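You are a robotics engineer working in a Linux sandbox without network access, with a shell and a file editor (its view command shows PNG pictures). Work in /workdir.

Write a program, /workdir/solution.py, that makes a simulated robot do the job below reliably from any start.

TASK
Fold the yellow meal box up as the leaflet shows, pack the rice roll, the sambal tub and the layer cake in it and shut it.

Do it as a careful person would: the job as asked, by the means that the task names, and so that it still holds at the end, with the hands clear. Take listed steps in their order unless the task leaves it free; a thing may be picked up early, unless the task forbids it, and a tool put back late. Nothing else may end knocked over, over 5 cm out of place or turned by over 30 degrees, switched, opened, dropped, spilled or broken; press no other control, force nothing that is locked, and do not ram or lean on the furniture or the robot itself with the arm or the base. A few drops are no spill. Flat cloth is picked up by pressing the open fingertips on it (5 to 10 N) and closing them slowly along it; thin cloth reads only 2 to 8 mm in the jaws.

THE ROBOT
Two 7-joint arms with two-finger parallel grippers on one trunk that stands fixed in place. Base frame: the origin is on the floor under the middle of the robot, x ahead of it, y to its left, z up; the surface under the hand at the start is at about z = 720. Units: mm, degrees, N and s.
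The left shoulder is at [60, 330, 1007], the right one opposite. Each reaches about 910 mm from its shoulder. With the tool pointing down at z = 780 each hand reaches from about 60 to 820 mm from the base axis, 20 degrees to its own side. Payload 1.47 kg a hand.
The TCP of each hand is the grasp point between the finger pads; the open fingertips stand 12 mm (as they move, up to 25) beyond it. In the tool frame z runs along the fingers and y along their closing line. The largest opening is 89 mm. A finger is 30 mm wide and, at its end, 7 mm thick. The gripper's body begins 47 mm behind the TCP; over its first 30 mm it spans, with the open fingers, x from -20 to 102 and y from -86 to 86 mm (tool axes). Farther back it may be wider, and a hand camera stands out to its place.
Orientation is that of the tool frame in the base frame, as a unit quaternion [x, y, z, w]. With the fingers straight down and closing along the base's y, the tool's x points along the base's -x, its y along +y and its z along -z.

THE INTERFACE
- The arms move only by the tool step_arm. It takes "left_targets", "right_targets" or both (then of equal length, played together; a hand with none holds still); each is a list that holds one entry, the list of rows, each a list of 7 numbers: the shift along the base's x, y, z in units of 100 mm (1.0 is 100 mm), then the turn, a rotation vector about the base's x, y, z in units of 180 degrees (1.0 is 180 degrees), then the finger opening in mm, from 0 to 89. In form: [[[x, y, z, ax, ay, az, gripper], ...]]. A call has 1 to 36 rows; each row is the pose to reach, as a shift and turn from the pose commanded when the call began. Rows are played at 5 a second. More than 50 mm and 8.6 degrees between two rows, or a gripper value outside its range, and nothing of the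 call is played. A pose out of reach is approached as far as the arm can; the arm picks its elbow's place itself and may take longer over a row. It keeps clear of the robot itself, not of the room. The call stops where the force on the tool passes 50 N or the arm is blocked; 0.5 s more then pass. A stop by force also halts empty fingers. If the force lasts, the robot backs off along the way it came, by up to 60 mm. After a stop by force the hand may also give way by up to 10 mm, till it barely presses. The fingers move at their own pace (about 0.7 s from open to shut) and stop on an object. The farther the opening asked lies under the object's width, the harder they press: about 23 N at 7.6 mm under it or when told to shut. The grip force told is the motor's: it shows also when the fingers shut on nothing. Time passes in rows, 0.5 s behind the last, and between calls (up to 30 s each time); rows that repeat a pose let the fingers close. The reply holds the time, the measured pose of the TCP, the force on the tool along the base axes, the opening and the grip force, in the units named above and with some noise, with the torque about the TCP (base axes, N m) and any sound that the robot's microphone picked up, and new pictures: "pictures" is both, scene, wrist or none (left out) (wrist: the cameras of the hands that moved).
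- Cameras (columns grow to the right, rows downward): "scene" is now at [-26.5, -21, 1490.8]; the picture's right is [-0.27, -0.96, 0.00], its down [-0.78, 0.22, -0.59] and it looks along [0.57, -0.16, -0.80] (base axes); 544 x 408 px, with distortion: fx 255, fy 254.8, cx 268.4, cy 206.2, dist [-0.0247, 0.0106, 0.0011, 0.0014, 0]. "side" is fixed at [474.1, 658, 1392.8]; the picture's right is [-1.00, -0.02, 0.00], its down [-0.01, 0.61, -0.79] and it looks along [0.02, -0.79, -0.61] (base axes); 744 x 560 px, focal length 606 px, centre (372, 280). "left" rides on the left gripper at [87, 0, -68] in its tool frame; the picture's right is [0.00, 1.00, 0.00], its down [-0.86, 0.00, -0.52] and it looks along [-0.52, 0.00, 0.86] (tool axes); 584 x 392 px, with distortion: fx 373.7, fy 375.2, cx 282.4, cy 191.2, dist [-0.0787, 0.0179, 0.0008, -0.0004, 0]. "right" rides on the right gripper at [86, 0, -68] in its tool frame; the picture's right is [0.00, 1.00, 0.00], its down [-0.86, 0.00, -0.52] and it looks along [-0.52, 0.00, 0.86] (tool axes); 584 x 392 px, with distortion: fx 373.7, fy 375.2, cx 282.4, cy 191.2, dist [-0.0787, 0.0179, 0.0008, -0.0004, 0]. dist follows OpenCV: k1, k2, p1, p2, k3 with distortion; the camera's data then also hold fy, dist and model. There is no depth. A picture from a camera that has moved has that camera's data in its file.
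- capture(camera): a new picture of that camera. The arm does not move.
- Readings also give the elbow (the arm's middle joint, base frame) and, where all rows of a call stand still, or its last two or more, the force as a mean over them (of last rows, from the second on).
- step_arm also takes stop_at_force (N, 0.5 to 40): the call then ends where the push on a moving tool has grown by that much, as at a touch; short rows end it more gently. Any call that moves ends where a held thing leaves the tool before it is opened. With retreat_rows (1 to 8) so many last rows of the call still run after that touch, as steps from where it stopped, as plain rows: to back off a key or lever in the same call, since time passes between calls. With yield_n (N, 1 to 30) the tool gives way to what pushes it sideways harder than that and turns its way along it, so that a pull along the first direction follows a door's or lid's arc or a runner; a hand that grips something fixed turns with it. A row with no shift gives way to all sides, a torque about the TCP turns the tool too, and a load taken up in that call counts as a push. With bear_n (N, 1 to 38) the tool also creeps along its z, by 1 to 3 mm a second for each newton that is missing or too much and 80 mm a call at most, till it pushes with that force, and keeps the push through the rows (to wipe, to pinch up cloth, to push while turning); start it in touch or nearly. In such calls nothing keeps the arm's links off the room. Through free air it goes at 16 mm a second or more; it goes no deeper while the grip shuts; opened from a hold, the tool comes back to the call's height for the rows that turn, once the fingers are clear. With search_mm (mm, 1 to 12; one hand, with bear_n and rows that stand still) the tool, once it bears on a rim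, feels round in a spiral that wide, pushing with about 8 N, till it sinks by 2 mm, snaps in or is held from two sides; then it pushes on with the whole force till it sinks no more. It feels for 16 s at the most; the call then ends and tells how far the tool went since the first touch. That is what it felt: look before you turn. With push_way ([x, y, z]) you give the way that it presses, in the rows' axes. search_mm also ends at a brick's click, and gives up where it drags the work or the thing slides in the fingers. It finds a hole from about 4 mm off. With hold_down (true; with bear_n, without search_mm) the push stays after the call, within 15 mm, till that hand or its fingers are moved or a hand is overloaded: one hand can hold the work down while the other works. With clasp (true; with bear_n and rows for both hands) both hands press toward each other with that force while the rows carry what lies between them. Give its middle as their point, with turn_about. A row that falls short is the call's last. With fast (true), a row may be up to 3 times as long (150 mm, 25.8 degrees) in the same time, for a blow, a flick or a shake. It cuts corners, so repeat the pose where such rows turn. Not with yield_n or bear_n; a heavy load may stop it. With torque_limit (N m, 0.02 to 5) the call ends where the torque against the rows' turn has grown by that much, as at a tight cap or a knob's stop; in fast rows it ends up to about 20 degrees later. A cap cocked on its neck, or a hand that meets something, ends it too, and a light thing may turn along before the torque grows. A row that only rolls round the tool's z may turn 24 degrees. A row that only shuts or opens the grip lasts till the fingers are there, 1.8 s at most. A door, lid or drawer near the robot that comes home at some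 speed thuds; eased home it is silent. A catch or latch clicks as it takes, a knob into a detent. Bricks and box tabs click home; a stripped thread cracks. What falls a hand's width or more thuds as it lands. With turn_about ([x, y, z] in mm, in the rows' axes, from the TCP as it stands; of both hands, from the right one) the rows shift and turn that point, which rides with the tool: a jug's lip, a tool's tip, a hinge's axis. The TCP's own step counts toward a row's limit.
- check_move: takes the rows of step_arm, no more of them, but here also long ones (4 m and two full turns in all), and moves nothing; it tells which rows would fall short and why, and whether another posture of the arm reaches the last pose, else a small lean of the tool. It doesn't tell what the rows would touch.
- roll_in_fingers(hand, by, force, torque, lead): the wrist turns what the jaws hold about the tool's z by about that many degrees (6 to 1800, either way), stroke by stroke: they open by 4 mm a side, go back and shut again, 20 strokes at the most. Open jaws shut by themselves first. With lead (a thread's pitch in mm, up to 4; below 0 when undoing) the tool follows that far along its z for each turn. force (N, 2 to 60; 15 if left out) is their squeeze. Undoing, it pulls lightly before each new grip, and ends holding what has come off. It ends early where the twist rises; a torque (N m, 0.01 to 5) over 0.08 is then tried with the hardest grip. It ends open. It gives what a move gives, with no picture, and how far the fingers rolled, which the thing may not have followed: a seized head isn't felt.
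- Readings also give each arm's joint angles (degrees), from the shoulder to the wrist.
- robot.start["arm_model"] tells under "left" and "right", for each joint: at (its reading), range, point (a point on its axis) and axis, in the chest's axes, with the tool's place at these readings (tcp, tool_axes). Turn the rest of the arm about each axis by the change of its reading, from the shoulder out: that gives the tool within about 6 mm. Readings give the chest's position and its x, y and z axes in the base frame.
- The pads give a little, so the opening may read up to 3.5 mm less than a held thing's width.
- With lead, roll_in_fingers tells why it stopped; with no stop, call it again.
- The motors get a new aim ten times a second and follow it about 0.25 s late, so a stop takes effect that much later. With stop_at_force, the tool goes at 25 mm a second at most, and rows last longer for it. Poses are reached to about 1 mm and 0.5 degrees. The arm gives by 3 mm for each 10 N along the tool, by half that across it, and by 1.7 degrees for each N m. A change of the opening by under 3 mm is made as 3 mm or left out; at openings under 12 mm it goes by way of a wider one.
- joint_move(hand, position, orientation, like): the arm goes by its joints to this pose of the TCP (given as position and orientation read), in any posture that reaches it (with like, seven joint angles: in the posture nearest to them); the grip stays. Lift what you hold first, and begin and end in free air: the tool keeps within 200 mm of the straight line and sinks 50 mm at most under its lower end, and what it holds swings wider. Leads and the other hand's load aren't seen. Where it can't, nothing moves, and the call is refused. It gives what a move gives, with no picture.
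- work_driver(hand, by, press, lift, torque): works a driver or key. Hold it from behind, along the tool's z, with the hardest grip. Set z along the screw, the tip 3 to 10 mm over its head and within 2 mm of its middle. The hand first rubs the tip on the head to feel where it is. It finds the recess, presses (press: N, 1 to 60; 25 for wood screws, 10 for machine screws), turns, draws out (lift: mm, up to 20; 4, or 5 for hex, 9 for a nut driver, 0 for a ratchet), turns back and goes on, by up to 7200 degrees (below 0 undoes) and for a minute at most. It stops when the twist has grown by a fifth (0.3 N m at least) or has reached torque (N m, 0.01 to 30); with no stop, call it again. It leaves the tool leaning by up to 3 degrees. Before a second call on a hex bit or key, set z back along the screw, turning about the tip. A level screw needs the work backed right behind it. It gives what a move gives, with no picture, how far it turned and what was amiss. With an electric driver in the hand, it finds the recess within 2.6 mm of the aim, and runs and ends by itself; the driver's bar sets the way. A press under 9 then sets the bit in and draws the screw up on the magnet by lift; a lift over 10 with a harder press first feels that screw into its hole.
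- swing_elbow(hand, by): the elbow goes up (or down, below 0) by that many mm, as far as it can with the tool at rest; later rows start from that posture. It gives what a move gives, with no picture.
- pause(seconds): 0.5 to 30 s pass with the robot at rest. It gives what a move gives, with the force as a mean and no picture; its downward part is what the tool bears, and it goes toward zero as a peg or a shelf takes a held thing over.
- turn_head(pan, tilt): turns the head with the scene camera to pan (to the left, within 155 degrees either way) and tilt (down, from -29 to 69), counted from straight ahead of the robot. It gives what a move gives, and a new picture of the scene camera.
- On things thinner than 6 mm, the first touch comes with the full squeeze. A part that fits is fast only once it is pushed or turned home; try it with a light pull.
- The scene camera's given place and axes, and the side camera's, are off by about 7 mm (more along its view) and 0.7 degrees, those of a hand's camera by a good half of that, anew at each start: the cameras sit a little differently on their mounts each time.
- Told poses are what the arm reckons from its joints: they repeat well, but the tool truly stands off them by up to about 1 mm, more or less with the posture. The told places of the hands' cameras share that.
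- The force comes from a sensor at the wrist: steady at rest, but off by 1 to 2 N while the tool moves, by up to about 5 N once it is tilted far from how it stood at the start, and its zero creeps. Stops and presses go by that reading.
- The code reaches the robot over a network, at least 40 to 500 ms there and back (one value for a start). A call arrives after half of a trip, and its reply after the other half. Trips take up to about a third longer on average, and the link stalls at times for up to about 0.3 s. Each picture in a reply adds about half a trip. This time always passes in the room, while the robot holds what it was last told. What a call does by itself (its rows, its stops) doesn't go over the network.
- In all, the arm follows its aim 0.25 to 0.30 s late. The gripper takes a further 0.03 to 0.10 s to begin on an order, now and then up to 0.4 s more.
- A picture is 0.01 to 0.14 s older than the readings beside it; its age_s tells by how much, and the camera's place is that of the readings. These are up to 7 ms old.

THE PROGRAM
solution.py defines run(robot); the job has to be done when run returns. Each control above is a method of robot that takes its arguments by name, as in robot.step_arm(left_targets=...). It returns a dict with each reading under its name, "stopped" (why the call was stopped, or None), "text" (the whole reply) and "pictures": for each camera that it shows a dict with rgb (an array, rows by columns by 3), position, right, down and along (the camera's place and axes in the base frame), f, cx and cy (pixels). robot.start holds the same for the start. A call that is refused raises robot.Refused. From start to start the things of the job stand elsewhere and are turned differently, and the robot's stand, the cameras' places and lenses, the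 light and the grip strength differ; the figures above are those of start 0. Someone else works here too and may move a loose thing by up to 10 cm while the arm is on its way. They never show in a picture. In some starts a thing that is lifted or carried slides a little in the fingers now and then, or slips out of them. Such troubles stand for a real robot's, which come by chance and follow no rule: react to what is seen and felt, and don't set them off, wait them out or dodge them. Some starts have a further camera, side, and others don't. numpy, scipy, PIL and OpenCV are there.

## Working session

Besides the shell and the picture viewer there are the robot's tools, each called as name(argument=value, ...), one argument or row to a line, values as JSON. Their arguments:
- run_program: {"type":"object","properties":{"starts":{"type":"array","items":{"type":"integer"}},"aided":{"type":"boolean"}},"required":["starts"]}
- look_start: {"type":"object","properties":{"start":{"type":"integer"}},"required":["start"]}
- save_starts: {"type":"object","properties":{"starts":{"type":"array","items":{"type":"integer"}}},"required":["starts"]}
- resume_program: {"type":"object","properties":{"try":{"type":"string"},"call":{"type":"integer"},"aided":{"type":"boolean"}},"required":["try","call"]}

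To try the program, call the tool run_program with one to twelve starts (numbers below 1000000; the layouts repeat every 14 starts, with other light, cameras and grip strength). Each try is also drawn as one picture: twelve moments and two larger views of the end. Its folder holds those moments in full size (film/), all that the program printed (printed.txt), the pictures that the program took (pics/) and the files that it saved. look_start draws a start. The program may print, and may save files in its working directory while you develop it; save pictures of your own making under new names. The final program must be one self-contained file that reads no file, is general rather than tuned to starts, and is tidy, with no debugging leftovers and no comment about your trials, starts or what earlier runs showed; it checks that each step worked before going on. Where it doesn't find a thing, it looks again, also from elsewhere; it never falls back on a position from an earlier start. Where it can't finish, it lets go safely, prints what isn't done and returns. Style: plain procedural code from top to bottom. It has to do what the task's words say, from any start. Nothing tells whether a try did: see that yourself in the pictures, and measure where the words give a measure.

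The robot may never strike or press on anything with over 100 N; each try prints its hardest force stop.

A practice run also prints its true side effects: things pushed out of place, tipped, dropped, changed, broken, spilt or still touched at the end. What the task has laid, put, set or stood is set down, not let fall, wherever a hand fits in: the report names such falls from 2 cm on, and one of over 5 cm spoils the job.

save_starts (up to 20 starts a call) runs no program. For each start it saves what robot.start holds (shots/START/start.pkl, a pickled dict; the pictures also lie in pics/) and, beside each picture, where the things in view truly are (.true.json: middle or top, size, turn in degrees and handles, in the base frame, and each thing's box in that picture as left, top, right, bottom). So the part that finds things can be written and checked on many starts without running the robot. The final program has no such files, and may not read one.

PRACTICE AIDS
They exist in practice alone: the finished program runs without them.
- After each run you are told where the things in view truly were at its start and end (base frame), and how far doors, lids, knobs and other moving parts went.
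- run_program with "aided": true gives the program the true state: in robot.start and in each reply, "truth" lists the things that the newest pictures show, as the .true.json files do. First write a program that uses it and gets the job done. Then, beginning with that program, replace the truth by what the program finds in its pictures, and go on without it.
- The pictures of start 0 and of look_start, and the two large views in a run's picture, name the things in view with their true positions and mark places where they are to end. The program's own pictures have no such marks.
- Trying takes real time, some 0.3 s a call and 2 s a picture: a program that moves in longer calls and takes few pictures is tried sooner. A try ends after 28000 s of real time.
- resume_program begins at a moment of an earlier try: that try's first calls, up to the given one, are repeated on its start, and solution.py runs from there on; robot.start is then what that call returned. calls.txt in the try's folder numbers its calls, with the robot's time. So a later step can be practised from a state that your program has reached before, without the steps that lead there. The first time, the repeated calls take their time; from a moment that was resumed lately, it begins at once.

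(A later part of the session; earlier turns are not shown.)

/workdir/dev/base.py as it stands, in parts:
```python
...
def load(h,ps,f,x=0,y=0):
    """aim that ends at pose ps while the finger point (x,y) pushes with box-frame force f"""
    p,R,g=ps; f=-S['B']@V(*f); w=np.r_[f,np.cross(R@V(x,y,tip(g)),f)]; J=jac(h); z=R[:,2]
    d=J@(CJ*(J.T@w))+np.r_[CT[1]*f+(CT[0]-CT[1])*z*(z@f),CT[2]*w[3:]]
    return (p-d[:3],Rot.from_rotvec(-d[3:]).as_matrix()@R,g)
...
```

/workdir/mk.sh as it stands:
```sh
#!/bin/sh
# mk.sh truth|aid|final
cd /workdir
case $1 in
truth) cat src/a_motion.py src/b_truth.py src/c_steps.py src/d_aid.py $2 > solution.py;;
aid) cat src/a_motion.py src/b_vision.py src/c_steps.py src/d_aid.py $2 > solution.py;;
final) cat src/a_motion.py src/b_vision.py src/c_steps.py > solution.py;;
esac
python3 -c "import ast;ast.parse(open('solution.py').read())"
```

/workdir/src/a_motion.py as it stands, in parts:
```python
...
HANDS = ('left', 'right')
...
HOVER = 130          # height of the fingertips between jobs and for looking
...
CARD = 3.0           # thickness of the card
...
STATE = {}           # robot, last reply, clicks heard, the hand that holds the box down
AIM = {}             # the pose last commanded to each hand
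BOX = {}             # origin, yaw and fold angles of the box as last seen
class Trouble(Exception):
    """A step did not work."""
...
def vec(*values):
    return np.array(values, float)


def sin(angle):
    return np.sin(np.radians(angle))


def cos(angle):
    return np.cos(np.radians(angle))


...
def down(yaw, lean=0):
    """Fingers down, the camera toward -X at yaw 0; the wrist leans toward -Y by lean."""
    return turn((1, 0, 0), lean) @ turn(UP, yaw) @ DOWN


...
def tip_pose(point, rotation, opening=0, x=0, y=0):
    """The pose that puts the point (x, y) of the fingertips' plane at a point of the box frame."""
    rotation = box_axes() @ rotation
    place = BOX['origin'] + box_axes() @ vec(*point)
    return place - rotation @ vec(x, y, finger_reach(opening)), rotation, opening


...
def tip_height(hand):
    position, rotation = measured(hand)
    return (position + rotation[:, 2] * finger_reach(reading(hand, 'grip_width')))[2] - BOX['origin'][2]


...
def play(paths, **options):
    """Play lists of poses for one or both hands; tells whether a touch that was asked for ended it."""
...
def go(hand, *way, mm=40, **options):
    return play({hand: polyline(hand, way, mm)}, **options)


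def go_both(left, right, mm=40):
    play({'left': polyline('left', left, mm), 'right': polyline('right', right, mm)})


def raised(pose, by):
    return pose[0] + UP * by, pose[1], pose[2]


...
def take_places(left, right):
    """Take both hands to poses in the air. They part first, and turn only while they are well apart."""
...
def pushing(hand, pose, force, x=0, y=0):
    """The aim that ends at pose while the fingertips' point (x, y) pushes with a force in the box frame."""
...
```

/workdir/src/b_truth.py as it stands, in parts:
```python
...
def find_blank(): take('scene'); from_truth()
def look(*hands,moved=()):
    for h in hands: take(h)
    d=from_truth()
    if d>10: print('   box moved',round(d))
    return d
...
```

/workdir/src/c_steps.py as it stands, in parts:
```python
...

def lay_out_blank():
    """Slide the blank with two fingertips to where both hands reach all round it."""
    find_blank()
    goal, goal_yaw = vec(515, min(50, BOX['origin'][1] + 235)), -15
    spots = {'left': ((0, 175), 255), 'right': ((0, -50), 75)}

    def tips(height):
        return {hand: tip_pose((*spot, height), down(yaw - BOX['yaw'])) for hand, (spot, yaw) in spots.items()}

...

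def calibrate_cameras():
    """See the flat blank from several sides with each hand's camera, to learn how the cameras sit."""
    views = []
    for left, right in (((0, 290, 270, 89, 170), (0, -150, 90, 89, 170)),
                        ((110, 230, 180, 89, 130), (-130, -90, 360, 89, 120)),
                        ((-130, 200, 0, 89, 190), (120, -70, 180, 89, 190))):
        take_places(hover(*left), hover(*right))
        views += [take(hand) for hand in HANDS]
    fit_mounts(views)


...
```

```bash
cd /workdir; cat runs/049_start8/trace.txt; cat runs/049_start8/printed.txt; tail -20 runs/049_start4/trace.txt; cat runs/049_start0/log.txt; cat runs/049_start8/q.txt
```

```text
1 1s keep_elbow_up l[-66,-88,274]F[0,0,0]g89/0 r[-140,-464,229]F[0,0,0]g89/0  box=[-37, -181, 1],38.0,0 right hand out of reach, approached as far as the arm can: row 1 
== lay out the blank
3 2s lift_hands<take_places l[34,91,274]F[0,0,0]g89/0 r[-254,-160,228]F[0,0,0]g89/0  box=[0, 0, 1],0.3,0  
4 4s take_places<lay_out_blank l[108,187,274]F[0,-1,0]g89/0 r[-254,-160,228]F[0,0,0]g89/0  box=[0, 0, 1],0.3,0  
5 11s travel<take_places l[46,235,170]F[0,0,0]g0/19 r[-46,-110,170]F[0,0,0]g0/22  box=[0, 0, 1],0.3,0  
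6 12s take_places<lay_out_blank l[0,174,170]F[0,0,0]g0/19 r[0,-50,170]F[0,0,0]g0/23  box=[0, 0, 1],0.3,0  
9 14s lay_out_blank l[0,175,170]F[0,0,0]g0/18 r[0,-50,24]F[0,0,-1]g0/22  box=[0, 0, 1],0.3,0  
10 16s lay_out_blank l[0,175,170]F[0,0,0]g0/19 r[0,-51,4]F[-1,0,0]g0/22  box=[1, -1, 1],0.3,0  stopped in row 6 (right hand): the force on the tool changed by as much as was asked; the 
11 17s lay_out_blank l[0,174,12]F[0,0,1]g0/19 r[0,-49,12]F[0,0,0]g0/22  box=[1, -1, 1],0.3,0  
12 18s lay_out_blank l[0,177,2]F[0,4,12]g0/22 r[-1,-49,3]F[-3,2,12]g0/22  box=[1, -1, 0],0.3,0  
13 20s lay_out_blank l[-85,-88,3]F[0,0,0]g0/19 r[83,-241,4]F[-1,0,0]g0/22  box=[51, -214, 1],54.3,0  stopped in row 5 (left hand): the force on the tool passed its limit at 50 N (the readings
Not done: lay out the blank stopped in row 5 (left hand): the force on the tool passed its limit at 50 N (the readings are from after the stop); the commanded pose is now the measured one
78 115s take_places<lay_out_blank l[0,175,170]F[0,0,0]g0/22 r[-1,-51,170]F[0,0,0]g0/19  box=[5, 1, 2],-10.0,0  
81 117s lay_out_blank l[1,176,12]F[0,0,0]g0/22 r[0,-51,12]F[0,0,0]g0/19  box=[0, 0, 2],-0.4,0  
82 119s lay_out_blank l[-2,176,3]F[-5,0,13]g0/22 r[0,-53,3]F[-1,-1,10]g0/22  box=[0, 0, 1],-0.4,0  
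83 122s lay_out_blank l[0,176,20]F[0,0,0]g0/22 r[1,-51,21]F[0,0,0]g0/19  box=[4, 2, 2],-10.0,0  
84 124s lift_hands<take_places l[-3,176,126]F[0,0,0]g0/22 r[0,-51,126]F[0,0,0]g0/19  box=[4, 2, 2],-9.0,0  
85 125s take_places<lay_out_blank l[-18,229,126]F[0,0,0]g0/22 r[14,-106,125]F[0,0,0]g0/19  box=[4, 2, 2],-9.0,0  
86 126s travel<take_places l[-15,231,171]F[0,0,0]g0/22 r[14,-104,170]F[0,0,0]g0/19  box=[4, 2, 2],-9.0,0  
87 127s keep_elbow_up<travel l[-14,230,170]F[0,0,0]g0/23 r[14,-105,169]F[0,0,0]g0/19  box=[4, 2, 2],-9.0,0 right hand out of reach, approached as far as the arm can: row 1 
88 129s take_places<lay_out_blank l[0,175,170]F[0,0,0]g0/22 r[0,-51,169]F[0,0,0]g0/19  box=[4, 2, 2],-9.0,0  
91 132s lay_out_blank l[0,176,12]F[0,0,0]g0/23 r[0,-51,13]F[0,0,0]g0/19  box=[0, 0, 2],-0.3,0  
92 134s lay_out_blank l[-2,175,3]F[-3,0,11]g0/22 r[0,-53,3]F[-2,-3,12]g0/22  box=[0, 0, 1],-0.3,0  
93 135s lay_out_blank l[0,175,20]F[0,0,0]g0/23 r[0,-51,20]F[0,0,0]g0/18  box=[3, 2, 2],-8.9,0  
94 137s lift_hands<take_places l[-3,176,126]F[0,0,0]g0/22 r[1,-52,126]F[0,0,0]g0/19  box=[3, 2, 2],-8.0,0  
95 138s take_places<lay_out_blank l[-18,230,126]F[0,0,0]g0/22 r[14,-106,126]F[0,0,0]g0/19  box=[3, 2, 2],-8.0,0  
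96 140s travel<take_places l[-15,230,171]F[0,0,0]g0/23 r[14,-105,171]F[0,0,0]g0/19  box=[3, 2, 2],-8.0,0  
97 140s keep_elbow_up<travel l[-15,230,170]F[0,0,0]g0/23 r[14,-105,170]F[0,0,0]g0/18  box=[3, 2, 2],-8.0,0 right hand out of reach, approached as far as the arm can: row 1 
98 142s take_places<lay_out_blank l[0,176,171]F[0,0,0]g0/22 r[0,-51,170]F[0,0,0]g0/19  box=[3, 2, 2],-8.0,0  
101 144s lay_out_blank l[0,176,12]F[0,0,0]g0/23 r[0,-51,12]F[0,0,0]g0/19  box=[0, 0, 2],-0.2,0  
102 146s lay_out_blank l[-2,175,3]F[-3,0,12]g0/22 r[-1,-53,3]F[-2,-4,11]g0/22  box=[0, 0, 1],-0.2,0  
103 148s lay_out_blank l[0,176,20]F[0,0,0]g0/23 r[0,-51,20]F[0,0,0]g0/19  box=[3, 2, 2],-7.8,0  
20 lay out the blank:  box=[0, 0, 3],0.2,0
40 ibrate the cameras:  box=[0, 0, 3],0.2,0
60 d up the left side: Ls=90 Lfe=-28 Lbe=-28 box=[0, 0, 2],-0.5,0
80  up the right side: Ls=90 Rs=92 Lfe=-28 Rfe=-35 Lbe=-28 Rbe=-35 box=[0, 0, 2],-0.6,0
108  in the front ears: Ls=91 Rs=92 Lfe=91 Rfe=91 Lbe=-28 Rbe=-35 T=1 box=[0, 0, 2],-0.3,0
136 d in the back ears: Ls=91 Rs=92 Lfe=91 Rfe=91 Lbe=92 Rbe=92 T=1 box=[0, 0, 3],-0.2,0
189 ock the front wall: Ls=91 Rs=91 Lfe=90 Rfe=90 Lbe=92 Rbe=92 F=90 T=90 I=90 box=[0, 0, 3],0.0,0
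200 draw the box over: Ls=91 Rs=91 Lfe=90 Rfe=90 Lbe=92 Rbe=92 F=90 T=89 I=91 box=[0, 0, 3],0.0,0
219 ease the left wing: Ls=91 Rs=91 Lfe=90 Rfe=90 Lbe=92 Rbe=92 F=90 T=89 I=91 Lw=93 box=[0, 0, 3],0.3,0
241 ase the right wing: Ls=91 Rs=91 Lfe=90 Rfe=90 Lbe=92 Rbe=92 F=90 T=89 I=91 Lw=93 Rw=97 box=[0, 0, 3],0.0,0
265 crease the flap: Ls=91 Rs=91 Lfe=90 Rfe=90 Lbe=92 Rbe=92 F=90 T=89 I=91 Lw=93 Rw=97 Fl=54 box=[0, 0, 3],0.0,0
288 aise the back wall: Ls=91 Rs=91 Lfe=90 Rfe=90 Lbe=92 Rbe=92 F=90 T=89 I=91 B=25 Lid=14 Lw=93 Rw=97 Fl=54 box=[0, 0, 2],0.0,0
304 pack the rice roll: Ls=91 Rs=91 Lfe=90 Rfe=90 Lbe=92 Rbe=92 F=90 T=89 I=91 B=25 Lid=-1 Lw=93 Rw=97 Fl=54 box=[0, 0, 2],0.0,0
322 ack the sambal tub: Ls=91 Rs=91 Lfe=90 Rfe=90 Lbe=92 Rbe=92 F=90 T=89 I=91 B=25 Lid=-1 Lw=93 Rw=97 Fl=54 box=[0, 0, 2],0.0,0
340 ack the layer cake: Ls=91 Rs=91 Lfe=90 Rfe=90 Lbe=92 Rbe=92 F=90 T=89 I=91 B=25 Lid=-1 Lw=93 Rw=97 Fl=54 box=[0, 0, 2],0.0,0
373 shut the lid: Ls=91 Rs=91 Lfe=90 Rfe=90 Lbe=91 Rbe=91 F=90 T=89 I=91 B=88 Lid=93 Lw=93 Rw=97 Fl=87 box=[0, 0, 2],0.0,0
1 [48.8, 19.6, -2.6, 85.3, 0.9, 75.0, -133.9] [158.9, 221.1, 1266.0] [-39.6, -24.6, 15.4, 141.0, 6.9, 62.8, 151.1] [10.1, -271.0, 1294.1]
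3 [48.8, 19.6, -2.6, 85.3, 0.9, 75.0, -133.9] [158.9, 221.1, 1266.0] [-39.7, -24.6, 15.5, 141.0, 7.0, 62.9, 151.0] [10.1, -271.0, 1294.1]
4 [42.0, 3.2, -5.2, 106.8, 0.4, 69.9, -143.4] [113.9, 287.9, 1297.1] [-39.7, -24.6, 15.5, 141.0, 7.0, 62.9, 151.0] [10.9, -271.0, 1294.0]
5 [39.6, -3.2, 3.5, 129.8, 0.5, 53.2, 117.7] [85.8, 305.1, 1302.1] [-22.0, 0.8, 26.4, 125.3, -0.6, 54.1, 109.8] [116.0, -326.8, 1298.9]
6 [42.7, 6.9, 7.2, 117.9, -0.8, 55.2, 125.1] [119.2, 266.0, 1291.9] [-16.3, 3.3, 30.4, 122.6, -2.3, 54.6, 120.4] [126.9, -322.0, 1296.9]
9 [42.7, 6.8, 7.2, 118.0, -0.8, 55.1, 125.1] [119.1, 267.2, 1291.8] [-13.4, 21.4, 26.5, 128.9, -17.5, 33.0, 131.3] [212.1, -341.9, 1263.0]
10 [42.7, 6.8, 7.2, 118.0, -0.8, 55.1, 125.1] [119.1, 267.2, 1291.8] [-11.8, 24.4, 24.2, 128.7, -19.7, 30.3, 132.7] [226.0, -341.9, 1254.0]
11 [43.6, 23.8, 5.9, 124.4, -4.1, 31.8, 127.3] [177.1, 211.0, 1254.1] [-12.0, 23.1, 24.9, 128.9, -18.7, 31.3, 132.2] [220.1, -340.9, 1257.9]
12 [43.8, 25.1, 5.7, 124.5, -4.4, 30.8, 127.6] [180.0, 206.9, 1250.0] [-11.7, 24.3, 24.1, 129.0, -19.2, 30.2, 132.4] [225.1, -342.1, 1254.1]
13 [37.2, 22.1, 4.3, 129.6, -3.4, 28.4, 119.0] [184.0, 231.0, 1259.0] [-6.0, 25.6, 23.3, 126.6, -19.4, 31.0, 137.5] [230.9, -327.0, 1250.1]
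```

```bash
cd /workdir; python3 - <<'E'
import json,glob
for s in range(14):
    f=sorted(glob.glob(f'shots/{s}/pics/*scene*.true.json'))[0]
    d=json.load(open(f))
    d=d['things'] if isinstance(d,dict) else d
    out=[]
    for t in d:
        n=t['name']
        if n in('yellow meal box',) or 'meal box' not in n:
            out.append(f"{n[:10]}:{[round(v) for v in t.get('centre',t.get('top',[0]))][:2]},{t.get('yaw')}")
    print(s,' '.join(out))
E
```

```text
0 yellow mea:[520, -91],-9.0 rice roll:[460, -404],74.0 sambal tub:[532, -424],74.0 layer cake:[605, -445],74.0 serving tr:[532, -424],74.0
1 yellow mea:[575, 7],-26.0 rice roll:[437, -418],179.0 sambal tub:[438, -343],179.0 layer cake:[439, -268],179.0 serving tr:[438, -343],179.0
2 yellow mea:[517, -142],-12.0 rice roll:[458, -441],91.0 sambal tub:[533, -439],91.0 layer cake:[607, -437],91.0 serving tr:[533, -439],91.0
3 yellow mea:[544, -16],5.0 rice roll:[539, -304],25.0 sambal tub:[571, -372],25.0 layer cake:[603, -440],25.0
4 yellow mea:[480, -26],-78.0 rice roll:[630, -341],-54.0 sambal tub:[570, -385],-54.0 layer cake:[510, -430],-54.0
5 yellow mea:[601, 39],-6.0 rice roll:[670, -350],-116.0 sambal tub:[603, -317],-116.0 layer cake:[535, -284],-116.0 serving tr:[603, -317],-116.0
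6 yellow mea:[622, -18],-11.0 rice roll:[495, -417],139.0 sambal tub:[544, -361],139.0 layer cake:[594, -304],139.0 serving tr:[544, -361],139.0
7 yellow mea:[483, -101],15.0 rice roll:[452, -549],146.0 sambal tub:[495, -487],146.0 layer cake:[537, -425],146.0 serving tr:[495, -487],146.0
8 yellow mea:[483, -181],38.0 rice roll:[411, -526],99.0 sambal tub:[485, -513],99.0 layer cake:[559, -501],99.0 serving tr:[485, -513],99.0
9 yellow mea:[620, 27],-22.0 rice roll:[662, -292],-7.0 sambal tub:[653, -366],-7.0 layer cake:[644, -441],-7.0 serving tr:[653, -366],-7.0
10 yellow mea:[584, -13],-7.0 rice roll:[645, -272],3.0 sambal tub:[650, -347],3.0 layer cake:[654, -422],3.0 serving tr:[650, -347],3.0
11 yellow mea:[642, -92],33.0 rice roll:[668, -381],-80.0 sambal tub:[594, -395],-80.0 layer cake:[521, -408],-80.0 serving tr:[594, -395],-80.0
12 yellow mea:[522, -188],8.0 rice roll:[475, -584],100.0 sambal tub:[549, -570],100.0 layer cake:[623, -557],100.0
13 yellow mea:[466, -213],12.0 rice roll:[574, -623],-95.0 sambal tub:[499, -616],-95.0 layer cake:[424, -610],-95.0
```

```bash
cd /workdir; cat dev/m.py dev/cam.py; ls runs/049_start0 | head -100 | tr '\n' ' '; python3 - <<'E'
import pickle,glob,cv2,numpy as np
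ims=[]
for s in range(14):
    d=pickle.load(open(f'shots/{s}/start.pkl','rb'))
    ims.append(cv2.resize(d['pictures']['scene']['rgb'][...,::-1],(408,306)))
print(d['pictures']['scene'].keys())
ims+= [ims[0]*0]*2
cv2.imwrite('pics/m.png',np.vstack([np.hstack(ims[i*4:i*4+4]) for i in range(4)]))
E
```

```text
#!/usr/bin/env python3
"""m.py run [cols] [scale] [filter] : montage of a run's pictures -> pics/m.png"""
import sys,glob,cv2,numpy as np,os
run=sys.argv[1]
d=sorted(glob.glob('runs/*'))[-1] if run=='last' else glob.glob(f'runs/{int(run):03d}_*')[0]
cols=int(sys.argv[2]) if len(sys.argv)>2 else 3
sc=float(sys.argv[3]) if len(sys.argv)>3 else 1
flt=sys.argv[4] if len(sys.argv)>4 else ''
fs=[f for f in sorted(glob.glob(d+'/pics/*.png')) if not os.path.basename(f).startswith('000')]
if ':' in flt: a,b=flt.split(':'); fs=fs[int(a) if a else None:int(b) if b else None]
elif ',' in flt: fs=[fs[int(i)] for i in flt.split(',') if i]
else: fs=[f for f in fs if flt in os.path.basename(f)]
ims=[]
for f in fs:
    im=cv2.imread(f)
    if 'side' in f:
        sys.path.insert(0,'dev'); from cam import load,proj
        p=load(f); c=[float(x) for x in os.environ.get('C','520,0,760').split(',')]
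        u,v=proj(p,c)[0]; w=int(os.environ.get('W',360)); h=int(w*392/584)
        im=cv2.getRectSubPix(im,(w,h),(float(u),float(v)))
    im=cv2.resize(im,(int(584*sc),int(392*sc)),interpolation=cv2.INTER_CUBIC if sc>=1 or 'side' in f else cv2.INTER_AREA)
    cv2.putText(im,os.path.basename(f)[:-4],(3,14),0,.5,(0,0,255),1); ims.append(im)
while len(ims)%cols: ims.append(ims[0]*0)
cv2.imwrite('pics/m.png',np.vstack([np.hstack(ims[i:i+cols]) for i in range(0,len(ims),cols)]))
print(d,len(fs))
import numpy as np, cv2, json, pickle, glob
def load(path):
    p=json.load(open(path.replace('.png','.json')))
    p={k:(np.array(v,float) if isinstance(v,list) else v) for k,v in p.items()}
    p['rgb']=cv2.imread(path)[...,::-1].copy()
    return p
def KD(p):
    K=np.array([[p['f'],0,p['cx']],[0,p.get('fy',p['f']),p['cy']],[0,0,1.]])
    return K,np.array(p.get('dist',np.zeros(5)),float)
def RC(p): return np.array([p['right'],p['down'],p['along']],float)
def ray(p,uv):
    K,D=KD(p)
    n=cv2.undistortPoints(np.array(uv,float).reshape(-1,1,2),K,D).reshape(-1,2)
    d=np.c_[n,np.ones(len(n))]@RC(p)
    return d/np.linalg.norm(d,axis=1,keepdims=True)
def onz(p,uv,z):
    d=ray(p,uv); o=np.array(p['position'],float)
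    return o+d*((z-o[2])/d[:,2])[:,None]
def proj(p,P):
    K,D=KD(p)
    c=(np.array(P,float).reshape(-1,3)-p['position'])@RC(p).T
    x,y=c[:,0]/c[:,2],c[:,1]/c[:,2]; r=x*x+y*y
    k=1+D[0]*r+D[1]*r*r+D[4]*r**3
    xd=x*k+2*D[2]*x*y+D[3]*(r+2*x*x); yd=y*k+D[2]*(r+2*y*y)+2*D[3]*x*y
    return np.c_[K[0,0]*xd+K[0,2],K[1,1]*yd+K[1,2]]
def tri(obs):
    A=np.zeros((3,3));b=np.zeros(3)
    for p,uv in obs:
        d=ray(p,uv)[0];M=np.eye(3)-np.outer(d,d);A+=M;b+=M@p['position']
    return np.linalg.solve(A,b)
calls.txt film film.png log.txt pics printed.txt q.txt solution.py state108.pkl state136.pkl state189.pkl state20.pkl state200.pkl state219.pkl state241.pkl state265.pkl state288.pkl state304.pkl state322.pkl state340.pkl state373.pkl state40.pkl state60.pkl state80.pkl trace.txt v001.pkl v002.pkl v003.pkl v004.pkl v005.pkl v006.pkl v007.pkl v008.pkl v009.pkl v010.pkl v011.pkl v012.pkl v013.pkl v014.pkl v015.pkl v016.pkl v017.pkl v018.pkl v019.pkl v020.pkl v021.pkl v022.pkl v023.pkl v024.pkl v025.pkl v026.pkl v027.pkl v028.pkl v029.pkl v030.pkl v031.pkl v032.pkl v033.pkl v034.pkl v035.pkl v036.pkl v037.pkl v038.pkl v039.pkl v040.pkl v041.pkl v042.pkl v043.pkl v044.pkl v045.pkl v046.pkl v047.pkl v048.pkl v049.pkl v050.pkl v051.pkl v052.pkl dict_keys(['position', 'right', 'down', 'along', 'f', 'cx', 'cy', 'fy', 'dist', 'model', 'age_s', 'rgb'])
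```

View /workdir/pics/m.png

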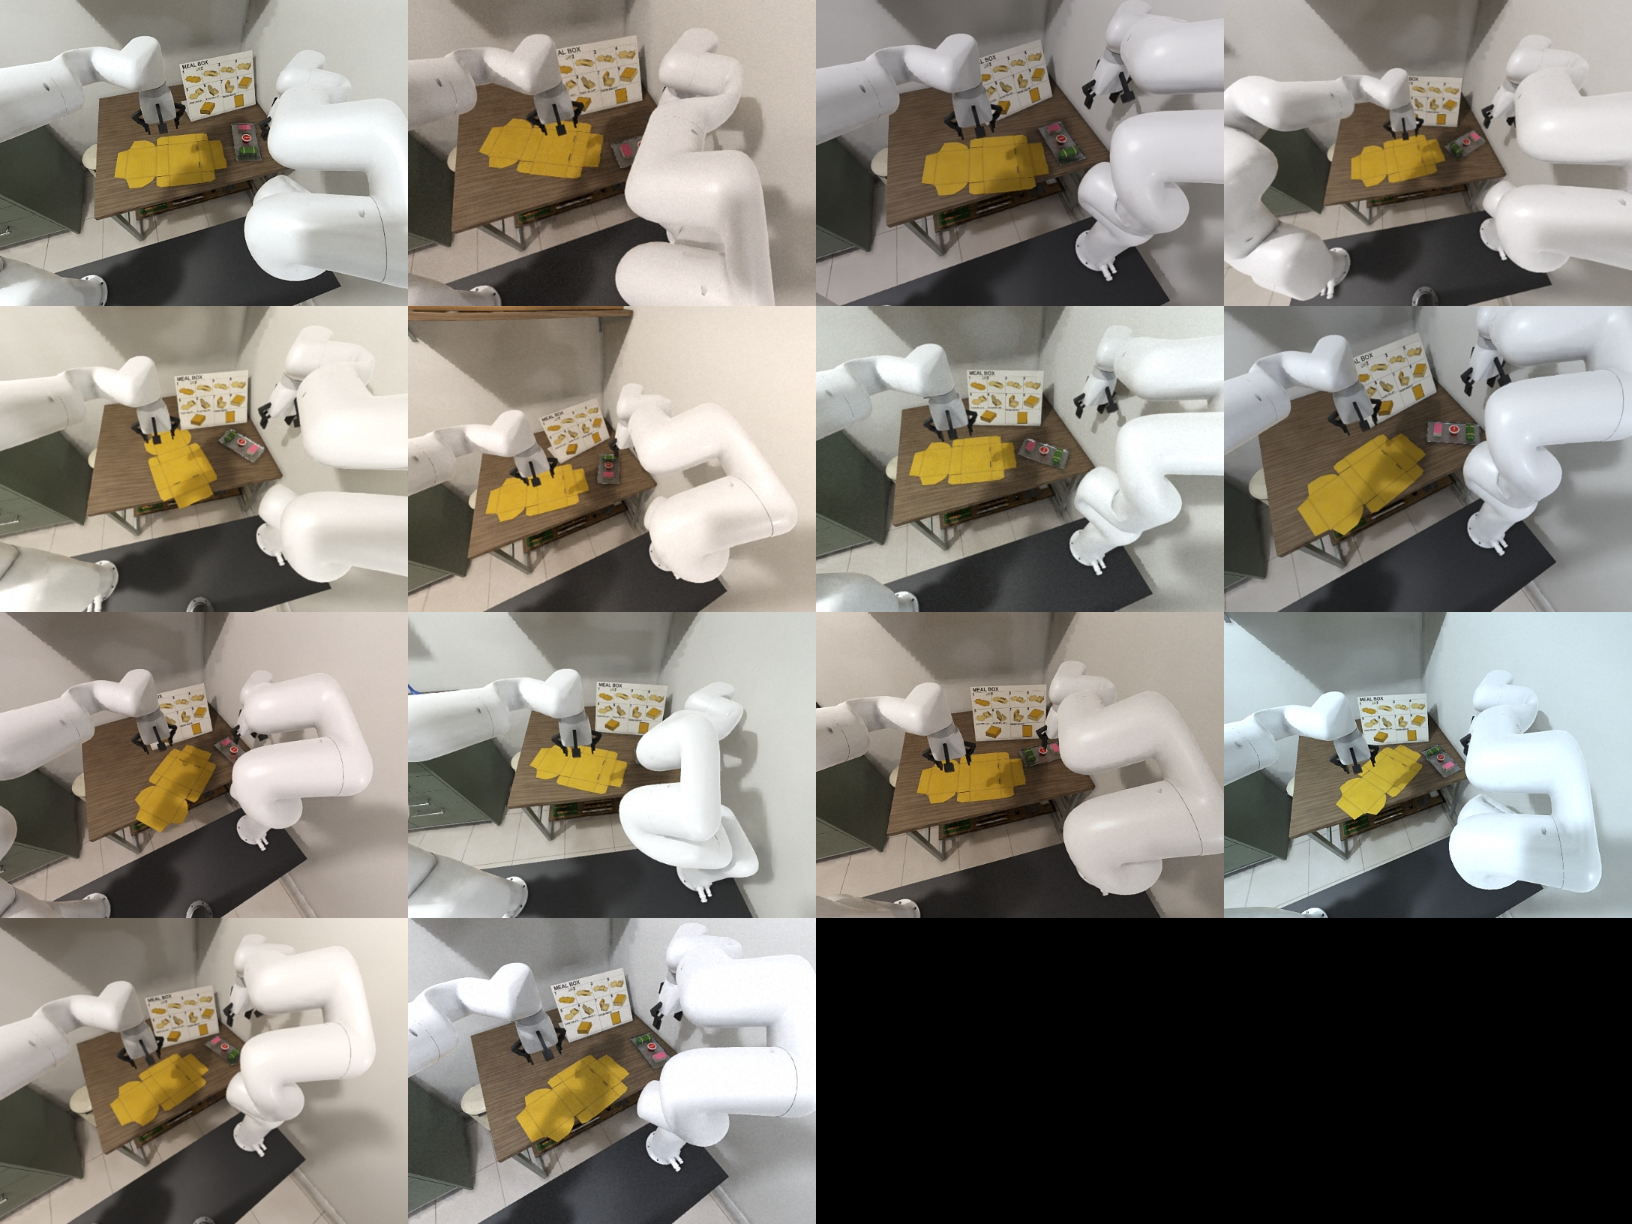

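```bash
cd /workdir; python3 - <<'E'
s=open('src/c_steps.py').read()
a=s.index('def lay_out_blank'); b=s.index('def calibrate_cameras')
new='''def drag_spots(goal, goal_yaw, leftmost):
    """Two places on the blank's middle line, as far apart as they can be while they stay well on the table."""
    def safe(along):
        places = (origin[:2] + along * vec(-sin(yaw), cos(yaw))
                  for origin, yaw in ((BOX['origin'], BOX['yaw']), (goal, goal_yaw)))
        return all(410 < x < 690 and y < leftmost for x, y in places)

    return {'left': next(filter(safe, (300, 250, 215, 185, 150)), 105),
            'right': next(filter(safe, (-170, -105, -50)), -20)}


def lay_out_blank():
    """Slide the blank with two fingertips to where both hands reach all round it."""
    find_blank()
    first = BOX['origin'][1]
    goal, goal_yaw = vec(515, min(50, first + 235)), -15

    def tips(height):
        return {hand: tip_pose((0, spots[hand], height), down(yaw - BOX['yaw']))
                for hand, yaw in zip(HANDS, (255, 75))}

    def pressed():
        return {hand: pushing(hand, pose, (0, 0, -10)) for hand, pose in tips(CARD).items()}

    for _ in range(10):
        spots = drag_spots(goal, goal_yaw, first + 380)
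        take_places(**tips(HOVER + 40))
        if look('right', 'left') > 25:
            continue
        if not STATE['touched']:
            go('right', tips(25)['right'])
            if not go('right', tips(-20)['right'], mm=5, stop_at_force=4):
                raise Trouble('the fingers feel no table under the blank')
            BOX['origin'][2] += tip_height('right') - CARD
        origin, yaw = BOX['origin'].copy(), BOX['yaw']
        shift, spin = vec(*(goal - origin[:2]), 0), (goal_yaw - yaw + 180) % 360 - 180
        if STATE['touched'] and np.linalg.norm(shift) < 12 and abs(spin) < 3:
            return
        go_both(*([pose] for pose in tips(12).values()))
        go_both(*([pose] * 2 for pose in pressed().values()), mm=5)
        origin[2] += np.mean([tip_height(hand) for hand in HANDS]) - CARD
        STATE['touched'] = True
        paths = {hand: [] for hand in HANDS}
        # The fingertips creep a little on the card, so they go a little farther than it has to.
        for share in np.linspace(0, 1.1, int(max(np.linalg.norm(shift) / 15, abs(spin) / 4)) + 3):
            BOX.update(origin=origin + shift * share, yaw=yaw + spin * share)
            for hand, pose in pressed().items():
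                paths[hand].append(pose)
        play(paths, stop_at_force=25)
        BOX.update(origin=origin + shift, yaw=yaw + spin)
        go_both(*([raised(AIM[hand], 25)] for hand in HANDS))
    raise Trouble('the blank does not come to its place')


'''
open('src/c_steps.py','w').write(s[:a]+new+s[b:])
E
cat > /tmp/x.py <<'E'
STEPS=STEPS[:2]
E
./mk.sh truth /tmp/x.py
```

```text
(no output)
```

run_program(
  starts=[4,8,13],
  aided=true,
)

```text
start 4: the program ran to its end; ended at 90 s after 53 calls; force stops 0; side effects: none; picture: runs/050_start4/film.png
truly, at the start (base frame, mm): yellow meal box middle [480.0, -26.0, 721.0], turned -78.0 degrees; rice roll middle [630.0, -341.0, 738.0], turned -54.0 degrees; yellow meal box inside top [482.0, -26.0, 723.0], turned -78.0 degrees; sambal tub middle [570.0, -385.0, 738.0], turned -54.0 degrees; layer cake middle [510.0, -430.0, 738.0], turned -54.0 degrees; yellow meal box left side middle [455.0, 92.0, 721.0], turned to -0.0 degrees (shut 90.0, open 0.0); yellow meal box left front ear middle [355.0, 70.0, 721.0], turned to -0.0 degrees (shut 90.0, open 0.0); yellow meal box front wall middle [377.0, -49.0, 721.0], turned to -0.0 degrees (shut 90.0, open 0.0); yellow meal box left back ear middle [555.0, 114.0, 721.0], turned to 0.0 degrees (shut 90.0, open 0.0); yellow meal box back wall middle [584.0, -4.0, 721.0], turned to -0.0 degrees (shut 90.0, open 0.0); yellow meal box wall top middle [345.0, -56.0, 721.0], turned to -0.0 degrees (shut 90.0, open 0.0); yellow meal box inner wall middle [314.0, -62.0, 721.0], turned to -0.0 degrees (shut 90.0, open 0.0); yellow meal box right side middle [506.0, -144.0, 721.0], turned to -0.0 degrees (shut 90.0, open 0.0); yellow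 meal box right front ear middle [406.0, -166.0, 721.0], turned to -0.0 degrees (shut 90.0, open 0.0); yellow meal box right back ear middle [606.0, -122.0, 721.0], turned to 0.0 degrees (shut 90.0, open 0.0); yellow meal box left lid wing middle [662.0, 125.0, 721.0], turned to 0.0 degrees (shut 90.0, open 0.0)
truly, at the end (base frame, mm): yellow meal box middle [519.0, 52.0, 721.0], turned -18.0 degrees; rice roll middle [630.0, -341.0, 738.0], turned -54.0 degrees; yellow meal box inside top [519.0, 54.0, 723.0], turned -18.0 degrees; sambal tub middle [570.0, -385.0, 738.0], turned -54.0 degrees; layer cake middle [510.0, -430.0, 738.0], turned -54.0 degrees; yellow meal box left lid wing middle [478.0, 285.0, 722.0], turned to 0.0 degrees (shut 90.0, open 0.0); yellow meal box right front ear middle [602.0, -82.0, 722.0], turned to 0.0 degrees (shut 90.0, open 0.0); yellow meal box right side middle [634.0, 16.0, 722.0], turned to 0.0 degrees (shut 90.0, open 0.0); yellow meal box left back ear middle [435.0, 187.0, 722.0], turned to 0.0 degrees (shut 90.0, open 0.0); yellow meal box front wall middle [486.0, -48.0, 722.0], turned to 0.0 degrees (shut 90.0, open 0.0); yellow meal box lid middle [581.0, 249.0, 721.0], turned to -0.0 degrees (shut 90.0, open 0.0); yellow meal box wall top middle [476.0, -79.0, 722.0], turned to -0.1 degrees (shut 90.0, open 0.0); yellow meal box inner wall middle [467.0, -109.0, 722.0], turned to 0.1 degrees (shut 90.0, open 0.0); yellow meal box back wall middle [551.0, 153.0, 721.0], turned to 0.0 degrees (shut 90.0, open 0.0); yellow meal box lid flap middle [611.0, 340.0, 722.0], turned to 0.0 degrees (shut 90.0, open 0.0); yellow meal box right back ear middle [665.0, 114.0, 722.0], turned to 0.0 degrees (shut 90.0, open 0.0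)
truly, parts that move: yellow meal box left side turns from 90 (shut) to 0 (open) degrees: -0 at the start, -0 to -0 on the way, 0 at the end; yellow meal box left front ear turns from 90 (shut) to 0 (open) degrees: -0 at the start, -0 to -0 on the way, 0 at the end; yellow meal box front wall turns from 90 (shut) to 0 (open) degrees: -0 at the start, -0 to -0 on the way, 0 at the end; yellow meal box left back ear turns from 90 (shut) to 0 (open) degrees: 0 at the start, 0 to 0 on the way, 0 at the end; yellow meal box back wall turns from 90 (shut) to 0 (open) degrees: -0 at the start, -0 to -0 on the way, 0 at the end; yellow meal box wall top turns from 90 (shut) to 0 (open) degrees: -0 at the start, -0.1 to -0 on the way, -0.1 at the end; yellow meal box inner wall turns from 90 (shut) to 0 (open) degrees: -0 at the start, -0 to 0.1 on the way, 0.1 at the end; yellow meal box right side turns from 90 (shut) to 0 (open) degrees: -0 at the start, -0 to -0 on the way, 0 at the end

start 8: the program ran to its end; ended at 75 s after 51 calls; force stops 0; side effects: none; picture: runs/050_start8/film.png
truly, at the start (base frame, mm): yellow meal box middle [483.0, -181.0, 721.0], turned 38.0 degrees; rice roll middle [411.0, -526.0, 738.0], turned 99.0 degrees; yellow meal box inside top [482.0, -179.0, 723.0], turned 38.0 degrees; sambal tub middle [485.0, -513.0, 738.0], turned 99.0 degrees; layer cake middle [559.0, -501.0, 738.0], turned 99.0 degrees; serving tray middle [485.0, -513.0, 725.0], turned 99.0 degrees; yellow meal box left front ear middle [451.0, -336.0, 721.0], turned to -0.0 degrees (shut 90.0, open 0.0); yellow meal box back wall middle [419.0, -97.0, 721.0], turned to -0.0 degrees (shut 90.0, open 0.0); yellow meal box right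 back ear middle [516.0, -26.0, 721.0], turned to 0.0 degrees (shut 90.0, open 0.0); yellow meal box lid middle [357.0, -18.0, 721.0], turned to -0.0 degrees (shut 90.0, open 0.0); yellow meal box right side middle [579.0, -107.0, 721.0], turned to -0.0 degrees (shut 90.0, open 0.0); yellow meal box right lid wing middle [441.0, 52.0, 721.0], turned to 0.0 degrees (shut 90.0, open 0.0); yellow meal box left side middle [388.0, -255.0, 721.0], turned to 0.0 degrees (shut 90.0, open 0.0); yellow meal box left back ear middle [325.0, -174.0, 721.0], turned to 0.0 degrees (shut 90.0, open 0.0); yellow meal box left lid wing middle [269.0, -82.0, 721.0], turned to 0.0 degrees (shut 90.0, open 0.0); yellow meal box front wall middle [548.0, -264.0, 721.0], turned to -0.0 degrees (shut 90.0, open 0.0)
truly, at the end (base frame, mm): yellow meal box middle [514.0, 49.0, 722.0], turned -13.0 degrees; rice roll middle [411.0, -526.0, 738.0], turned 99.0 degrees; yellow meal box inside top [514.0, 51.0, 723.0], turned -13.0 degrees; sambal tub middle [485.0, -513.0, 738.0], turned 99.0 degrees; layer cake middle [559.0, -501.0, 738.0], turned 99.0 degrees; yellow meal box left lid wing middle [454.0, 278.0, 722.0], turned to 0.1 degrees (shut 90.0, open 0.0); yellow meal box right front ear middle [608.0, -78.0, 722.0], turned to 0.0 degrees (shut 90.0, open 0.0); yellow meal box right side middle [631.0, 22.0, 722.0], turned to 0.0 degrees (shut 90.0, open 0.0); yellow meal box left back ear middle [419.0, 176.0, 722.0], turned to 0.0 degrees (shut 90.0, open 0.0); yellow meal box front wall middle [490.0, -54.0, 722.0], turned to 0.0 degrees (shut 90.0, open 0.0); yellow meal box lid middle [560.0, 250.0, 721.0], turned to 0.0 degrees (shut 90.0, open 0.0); yellow meal box wall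 top middle [483.0, -85.0, 722.0], turned to -0.0 degrees (shut 90.0, open 0.0); yellow meal box inner wall middle [476.0, -116.0, 721.0], turned to 0.0 degrees (shut 90.0, open 0.0); yellow meal box back wall middle [537.0, 153.0, 722.0], turned to -0.0 degrees (shut 90.0, open 0.0); yellow meal box lid flap middle [581.0, 344.0, 721.0], turned to 0.0 degrees (shut 90.0, open 0.0); yellow meal box right back ear middle [654.0, 123.0, 722.0], turned to 0.0 degrees (shut 90.0, open 0.0)
truly, parts that move: yellow meal box left front ear turns from 90 (shut) to 0 (open) degrees: -0 at the start, -0 to -0 on the way, 0 at the end; yellow meal box back wall turns from 90 (shut) to 0 (open) degrees: -0 at the start, -0 to -0 on the way, -0 at the end; yellow meal box right back ear turns from 90 (shut) to 0 (open) degrees: 0 at the start, 0 to 0 on the way, 0 at the end; yellow meal box lid turns from 90 (shut) to 0 (open) degrees: -0 at the start, -0 to -0 on the way, 0 at the end; yellow meal box right side turns from 90 (shut) to 0 (open) degrees: -0 at the start, -0 to -0 on the way, 0 at the end; yellow meal box right lid wing turns from 90 (shut) to 0 (open) degrees: 0 at the start, 0 to 0.1 on the way, 0.1 at the end; yellow meal box left side turns from 90 (shut) to 0 (open) degrees: 0 at the start, 0 to 0 on the way, 0 at the end; yellow meal box left back ear turns from 90 (shut) to 0 (open) degrees: 0 at the start, 0 to 0 on the way, 0 at the end
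   box moved 13

start 13: the program ran to its end; ended at 85 s after 56 calls; force stops 0; side effects: none; picture: runs/050_start13/film.png
truly, at the start (base frame, mm): yellow meal box middle [466.0, -213.0, 721.0], turned 12.0 degrees; rice roll middle [574.0, -623.0, 738.0], turned -95.0 degrees; yellow meal box inside top [466.0, -211.0, 723.0], turned 12.0 degrees; sambal tub middle [499.0, -616.0, 738.0], turned -95.0 degrees; layer cake middle [424.0, -610.0, 738.0], turned -95.0 degrees; yellow meal box back wall middle [445.0, -109.0, 721.0], turned to -0.0 degrees (shut 90.0, open 0.0); yellow meal box lid middle [425.0, -11.0, 721.0], turned to -0.0 degrees (shut 90.0, open 0.0); yellow meal box right back ear middle [564.0, -88.0, 721.0], turned to 0.0 degrees (shut 90.0, open 0.0); yellow meal box right lid wing middle [531.0, 14.0, 721.0], turned to 0.0 degrees (shut 90.0, open 0.0); yellow meal box left back ear middle [328.0, -136.0, 721.0], turned to 0.0 degrees (shut 90.0, open 0.0); yellow meal box left lid wing middle [317.0, -29.0, 721.0], turned to 0.0 degrees (shut 90.0, open 0.0); yellow meal box right side middle [584.0, -189.0, 721.0], turned to -0.0 degrees (shut 90.0, open 0.0); yellow meal box lid flap middle [406.0, 83.0, 721.0], turned to -0.0 degrees (shut 90.0, open 0.0); yellow meal box left side middle [348.0, -237.0, 721.0], turned to -0.0 degrees (shut 90.0, open 0.0); yellow meal box left front ear middle [369.0, -337.0, 721.0], turned to -0.0 degrees (shut 90.0, open 0.0); yellow meal box front wall middle [487.0, -316.0, 721.0], turned to -0.0 degrees (shut 90.0, open 0.0)
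truly, at the end (base frame, mm): yellow meal box middle [515.0, 21.0, 722.0], turned -14.0 degrees; rice roll middle [574.0, -623.0, 738.0], turned -95.0 degrees; yellow meal box inside top [515.0, 23.0, 723.0], turned -14.0 degrees; sambal tub middle [499.0, -616.0, 738.0], turned -95.0 degrees; layer cake middle [424.0, -610.0, 738.0], turned -95.0 degrees; yellow meal box right front ear middle [607.0, -107.0, 722.0], turned to 0.0 degrees (shut 90.0, open 0.0); yellow meal box left lid wing middle [460.0, 251.0, 722.0], turned to 0.1 degrees (shut 90.0, open 0.0); yellow meal box right side middle [632.0, -8.0, 722.0], turned to 0.0 degrees (shut 90.0, open 0.0); yellow meal box left back ear middle [423.0, 150.0, 722.0], turned to 0.0 degrees (shut 90.0, open 0.0); yellow meal box front wall middle [489.0, -81.0, 722.0], turned to -0.0 degrees (shut 90.0, open 0.0); yellow meal box lid middle [565.0, 221.0, 721.0], turned to 0.0 degrees (shut 90.0, open 0.0); yellow meal box wall top middle [482.0, -113.0, 722.0], turned to -0.1 degrees (shut 90.0, open 0.0); yellow meal box inner wall middle [474.0, -144.0, 722.0], turned to 0.1 degrees (shut 90.0, open 0.0); yellow meal box back wall middle [541.0, 124.0, 722.0], turned to -0.0 degrees (shut 90.0, open 0.0); yellow meal box lid flap middle [588.0, 314.0, 722.0], turned to 0.0 degrees (shut 90.0, open 0.0); yellow meal box right back ear middle [657.0, 92.0, 722.0], turned to 0.0 degrees (shut 90.0, open 0.0)
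truly, parts that move: yellow meal box back wall turns from 90 (shut) to 0 (open) degrees: -0 at the start, -0 to -0 on the way, -0 at the end; yellow meal box lid turns from 90 (shut) to 0 (open) degrees: -0 at the start, -0 to -0 on the way, 0 at the end; yellow meal box right back ear turns from 90 (shut) to 0 (open) degrees: 0 at the start, 0 to 0 on the way, 0 at the end; yellow meal box right lid wing turns from 90 (shut) to 0 (open) degrees: 0 at the start, 0 to 0.1 on the way, 0.1 at the end; yellow meal box left back ear turns from 90 (shut) to 0 (open) degrees: 0 at the start, 0 to 0 on the way, 0 at the end; yellow meal box left lid wing turns from 90 (shut) to 0 (open) degrees: 0 at the start, 0 to 0.1 on the way, 0.1 at the end; yellow meal box right side turns from 90 (shut) to 0 (open) degrees: -0 at the start, -0 to -0 on the way, 0 at the end; yellow meal box lid flap turns from 90 (shut) to 0 (open) degrees: -0 at the start, -0 to -0 on the way, 0 at the end
   box moved 57
```

```bash
cd /workdir; grep -h "lay_out_blank l" runs/050_start13/trace.txt | grep -v take_places | cut -c1-220; grep -h -c . runs/050_*/trace.txt; ./mk.sh truth
```

```text
10 15s lay_out_blank l[0,151,170]F[0,0,0]g0/23 r[0,-169,25]F[0,0,0]g0/23  box=[0, 0, 1],0.5,0  
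11 17s lay_out_blank l[0,151,170]F[0,0,0]g0/23 r[1,-170,4]F[-1,0,0]g0/22  box=[1, 0, 2],0.5,0  stopped in row 6 (right hand): the force on the tool changed by as much as was asked; the 
12 19s lay_out_blank l[1,150,12]F[0,0,0]g0/22 r[-2,-170,12]F[0,0,0]g0/22  box=[1, 0, 1],0.5,0  
13 20s lay_out_blank l[-1,151,2]F[-2,1,9]g0/22 r[-3,-169,2]F[-3,2,12]g0/22  box=[1, 0, 1],0.5,0  
14 31s lay_out_blank l[-12,84,3]F[-1,0,1]g0/22 r[27,-232,4]F[-1,-1,1]g0/22  box=[10, -80, 2],11.6,0  stopped in row 16 (right hand): the force on the tool changed by as much as was asked; the
15 32s lay_out_blank l[-10,109,28]F[0,0,0]g0/22 r[15,-210,28]F[0,0,0]g0/22  box=[5, -57, 2],9.0,0  
28 44s lay_out_blank l[0,150,11]F[0,0,0]g0/23 r[0,-170,11]F[0,0,0]g0/22  box=[0, 0, 2],-0.2,0  
29 46s lay_out_blank l[-1,151,2]F[-2,0,11]g0/22 r[-2,-171,4]F[-4,-2,15]g0/21  box=[0, 0, 2],-0.2,0  
30 50s lay_out_blank l[-1,147,2]F[-2,-3,10]g0/22 r[3,-173,4]F[3,-6,12]g0/22  box=[1, -8, 2],1.9,0  
31 51s lay_out_blank l[-1,157,21]F[0,0,0]g0/23 r[-6,-166,21]F[0,0,0]g0/22  box=[0, -1, 2],1.0,0  
43
42
40
```

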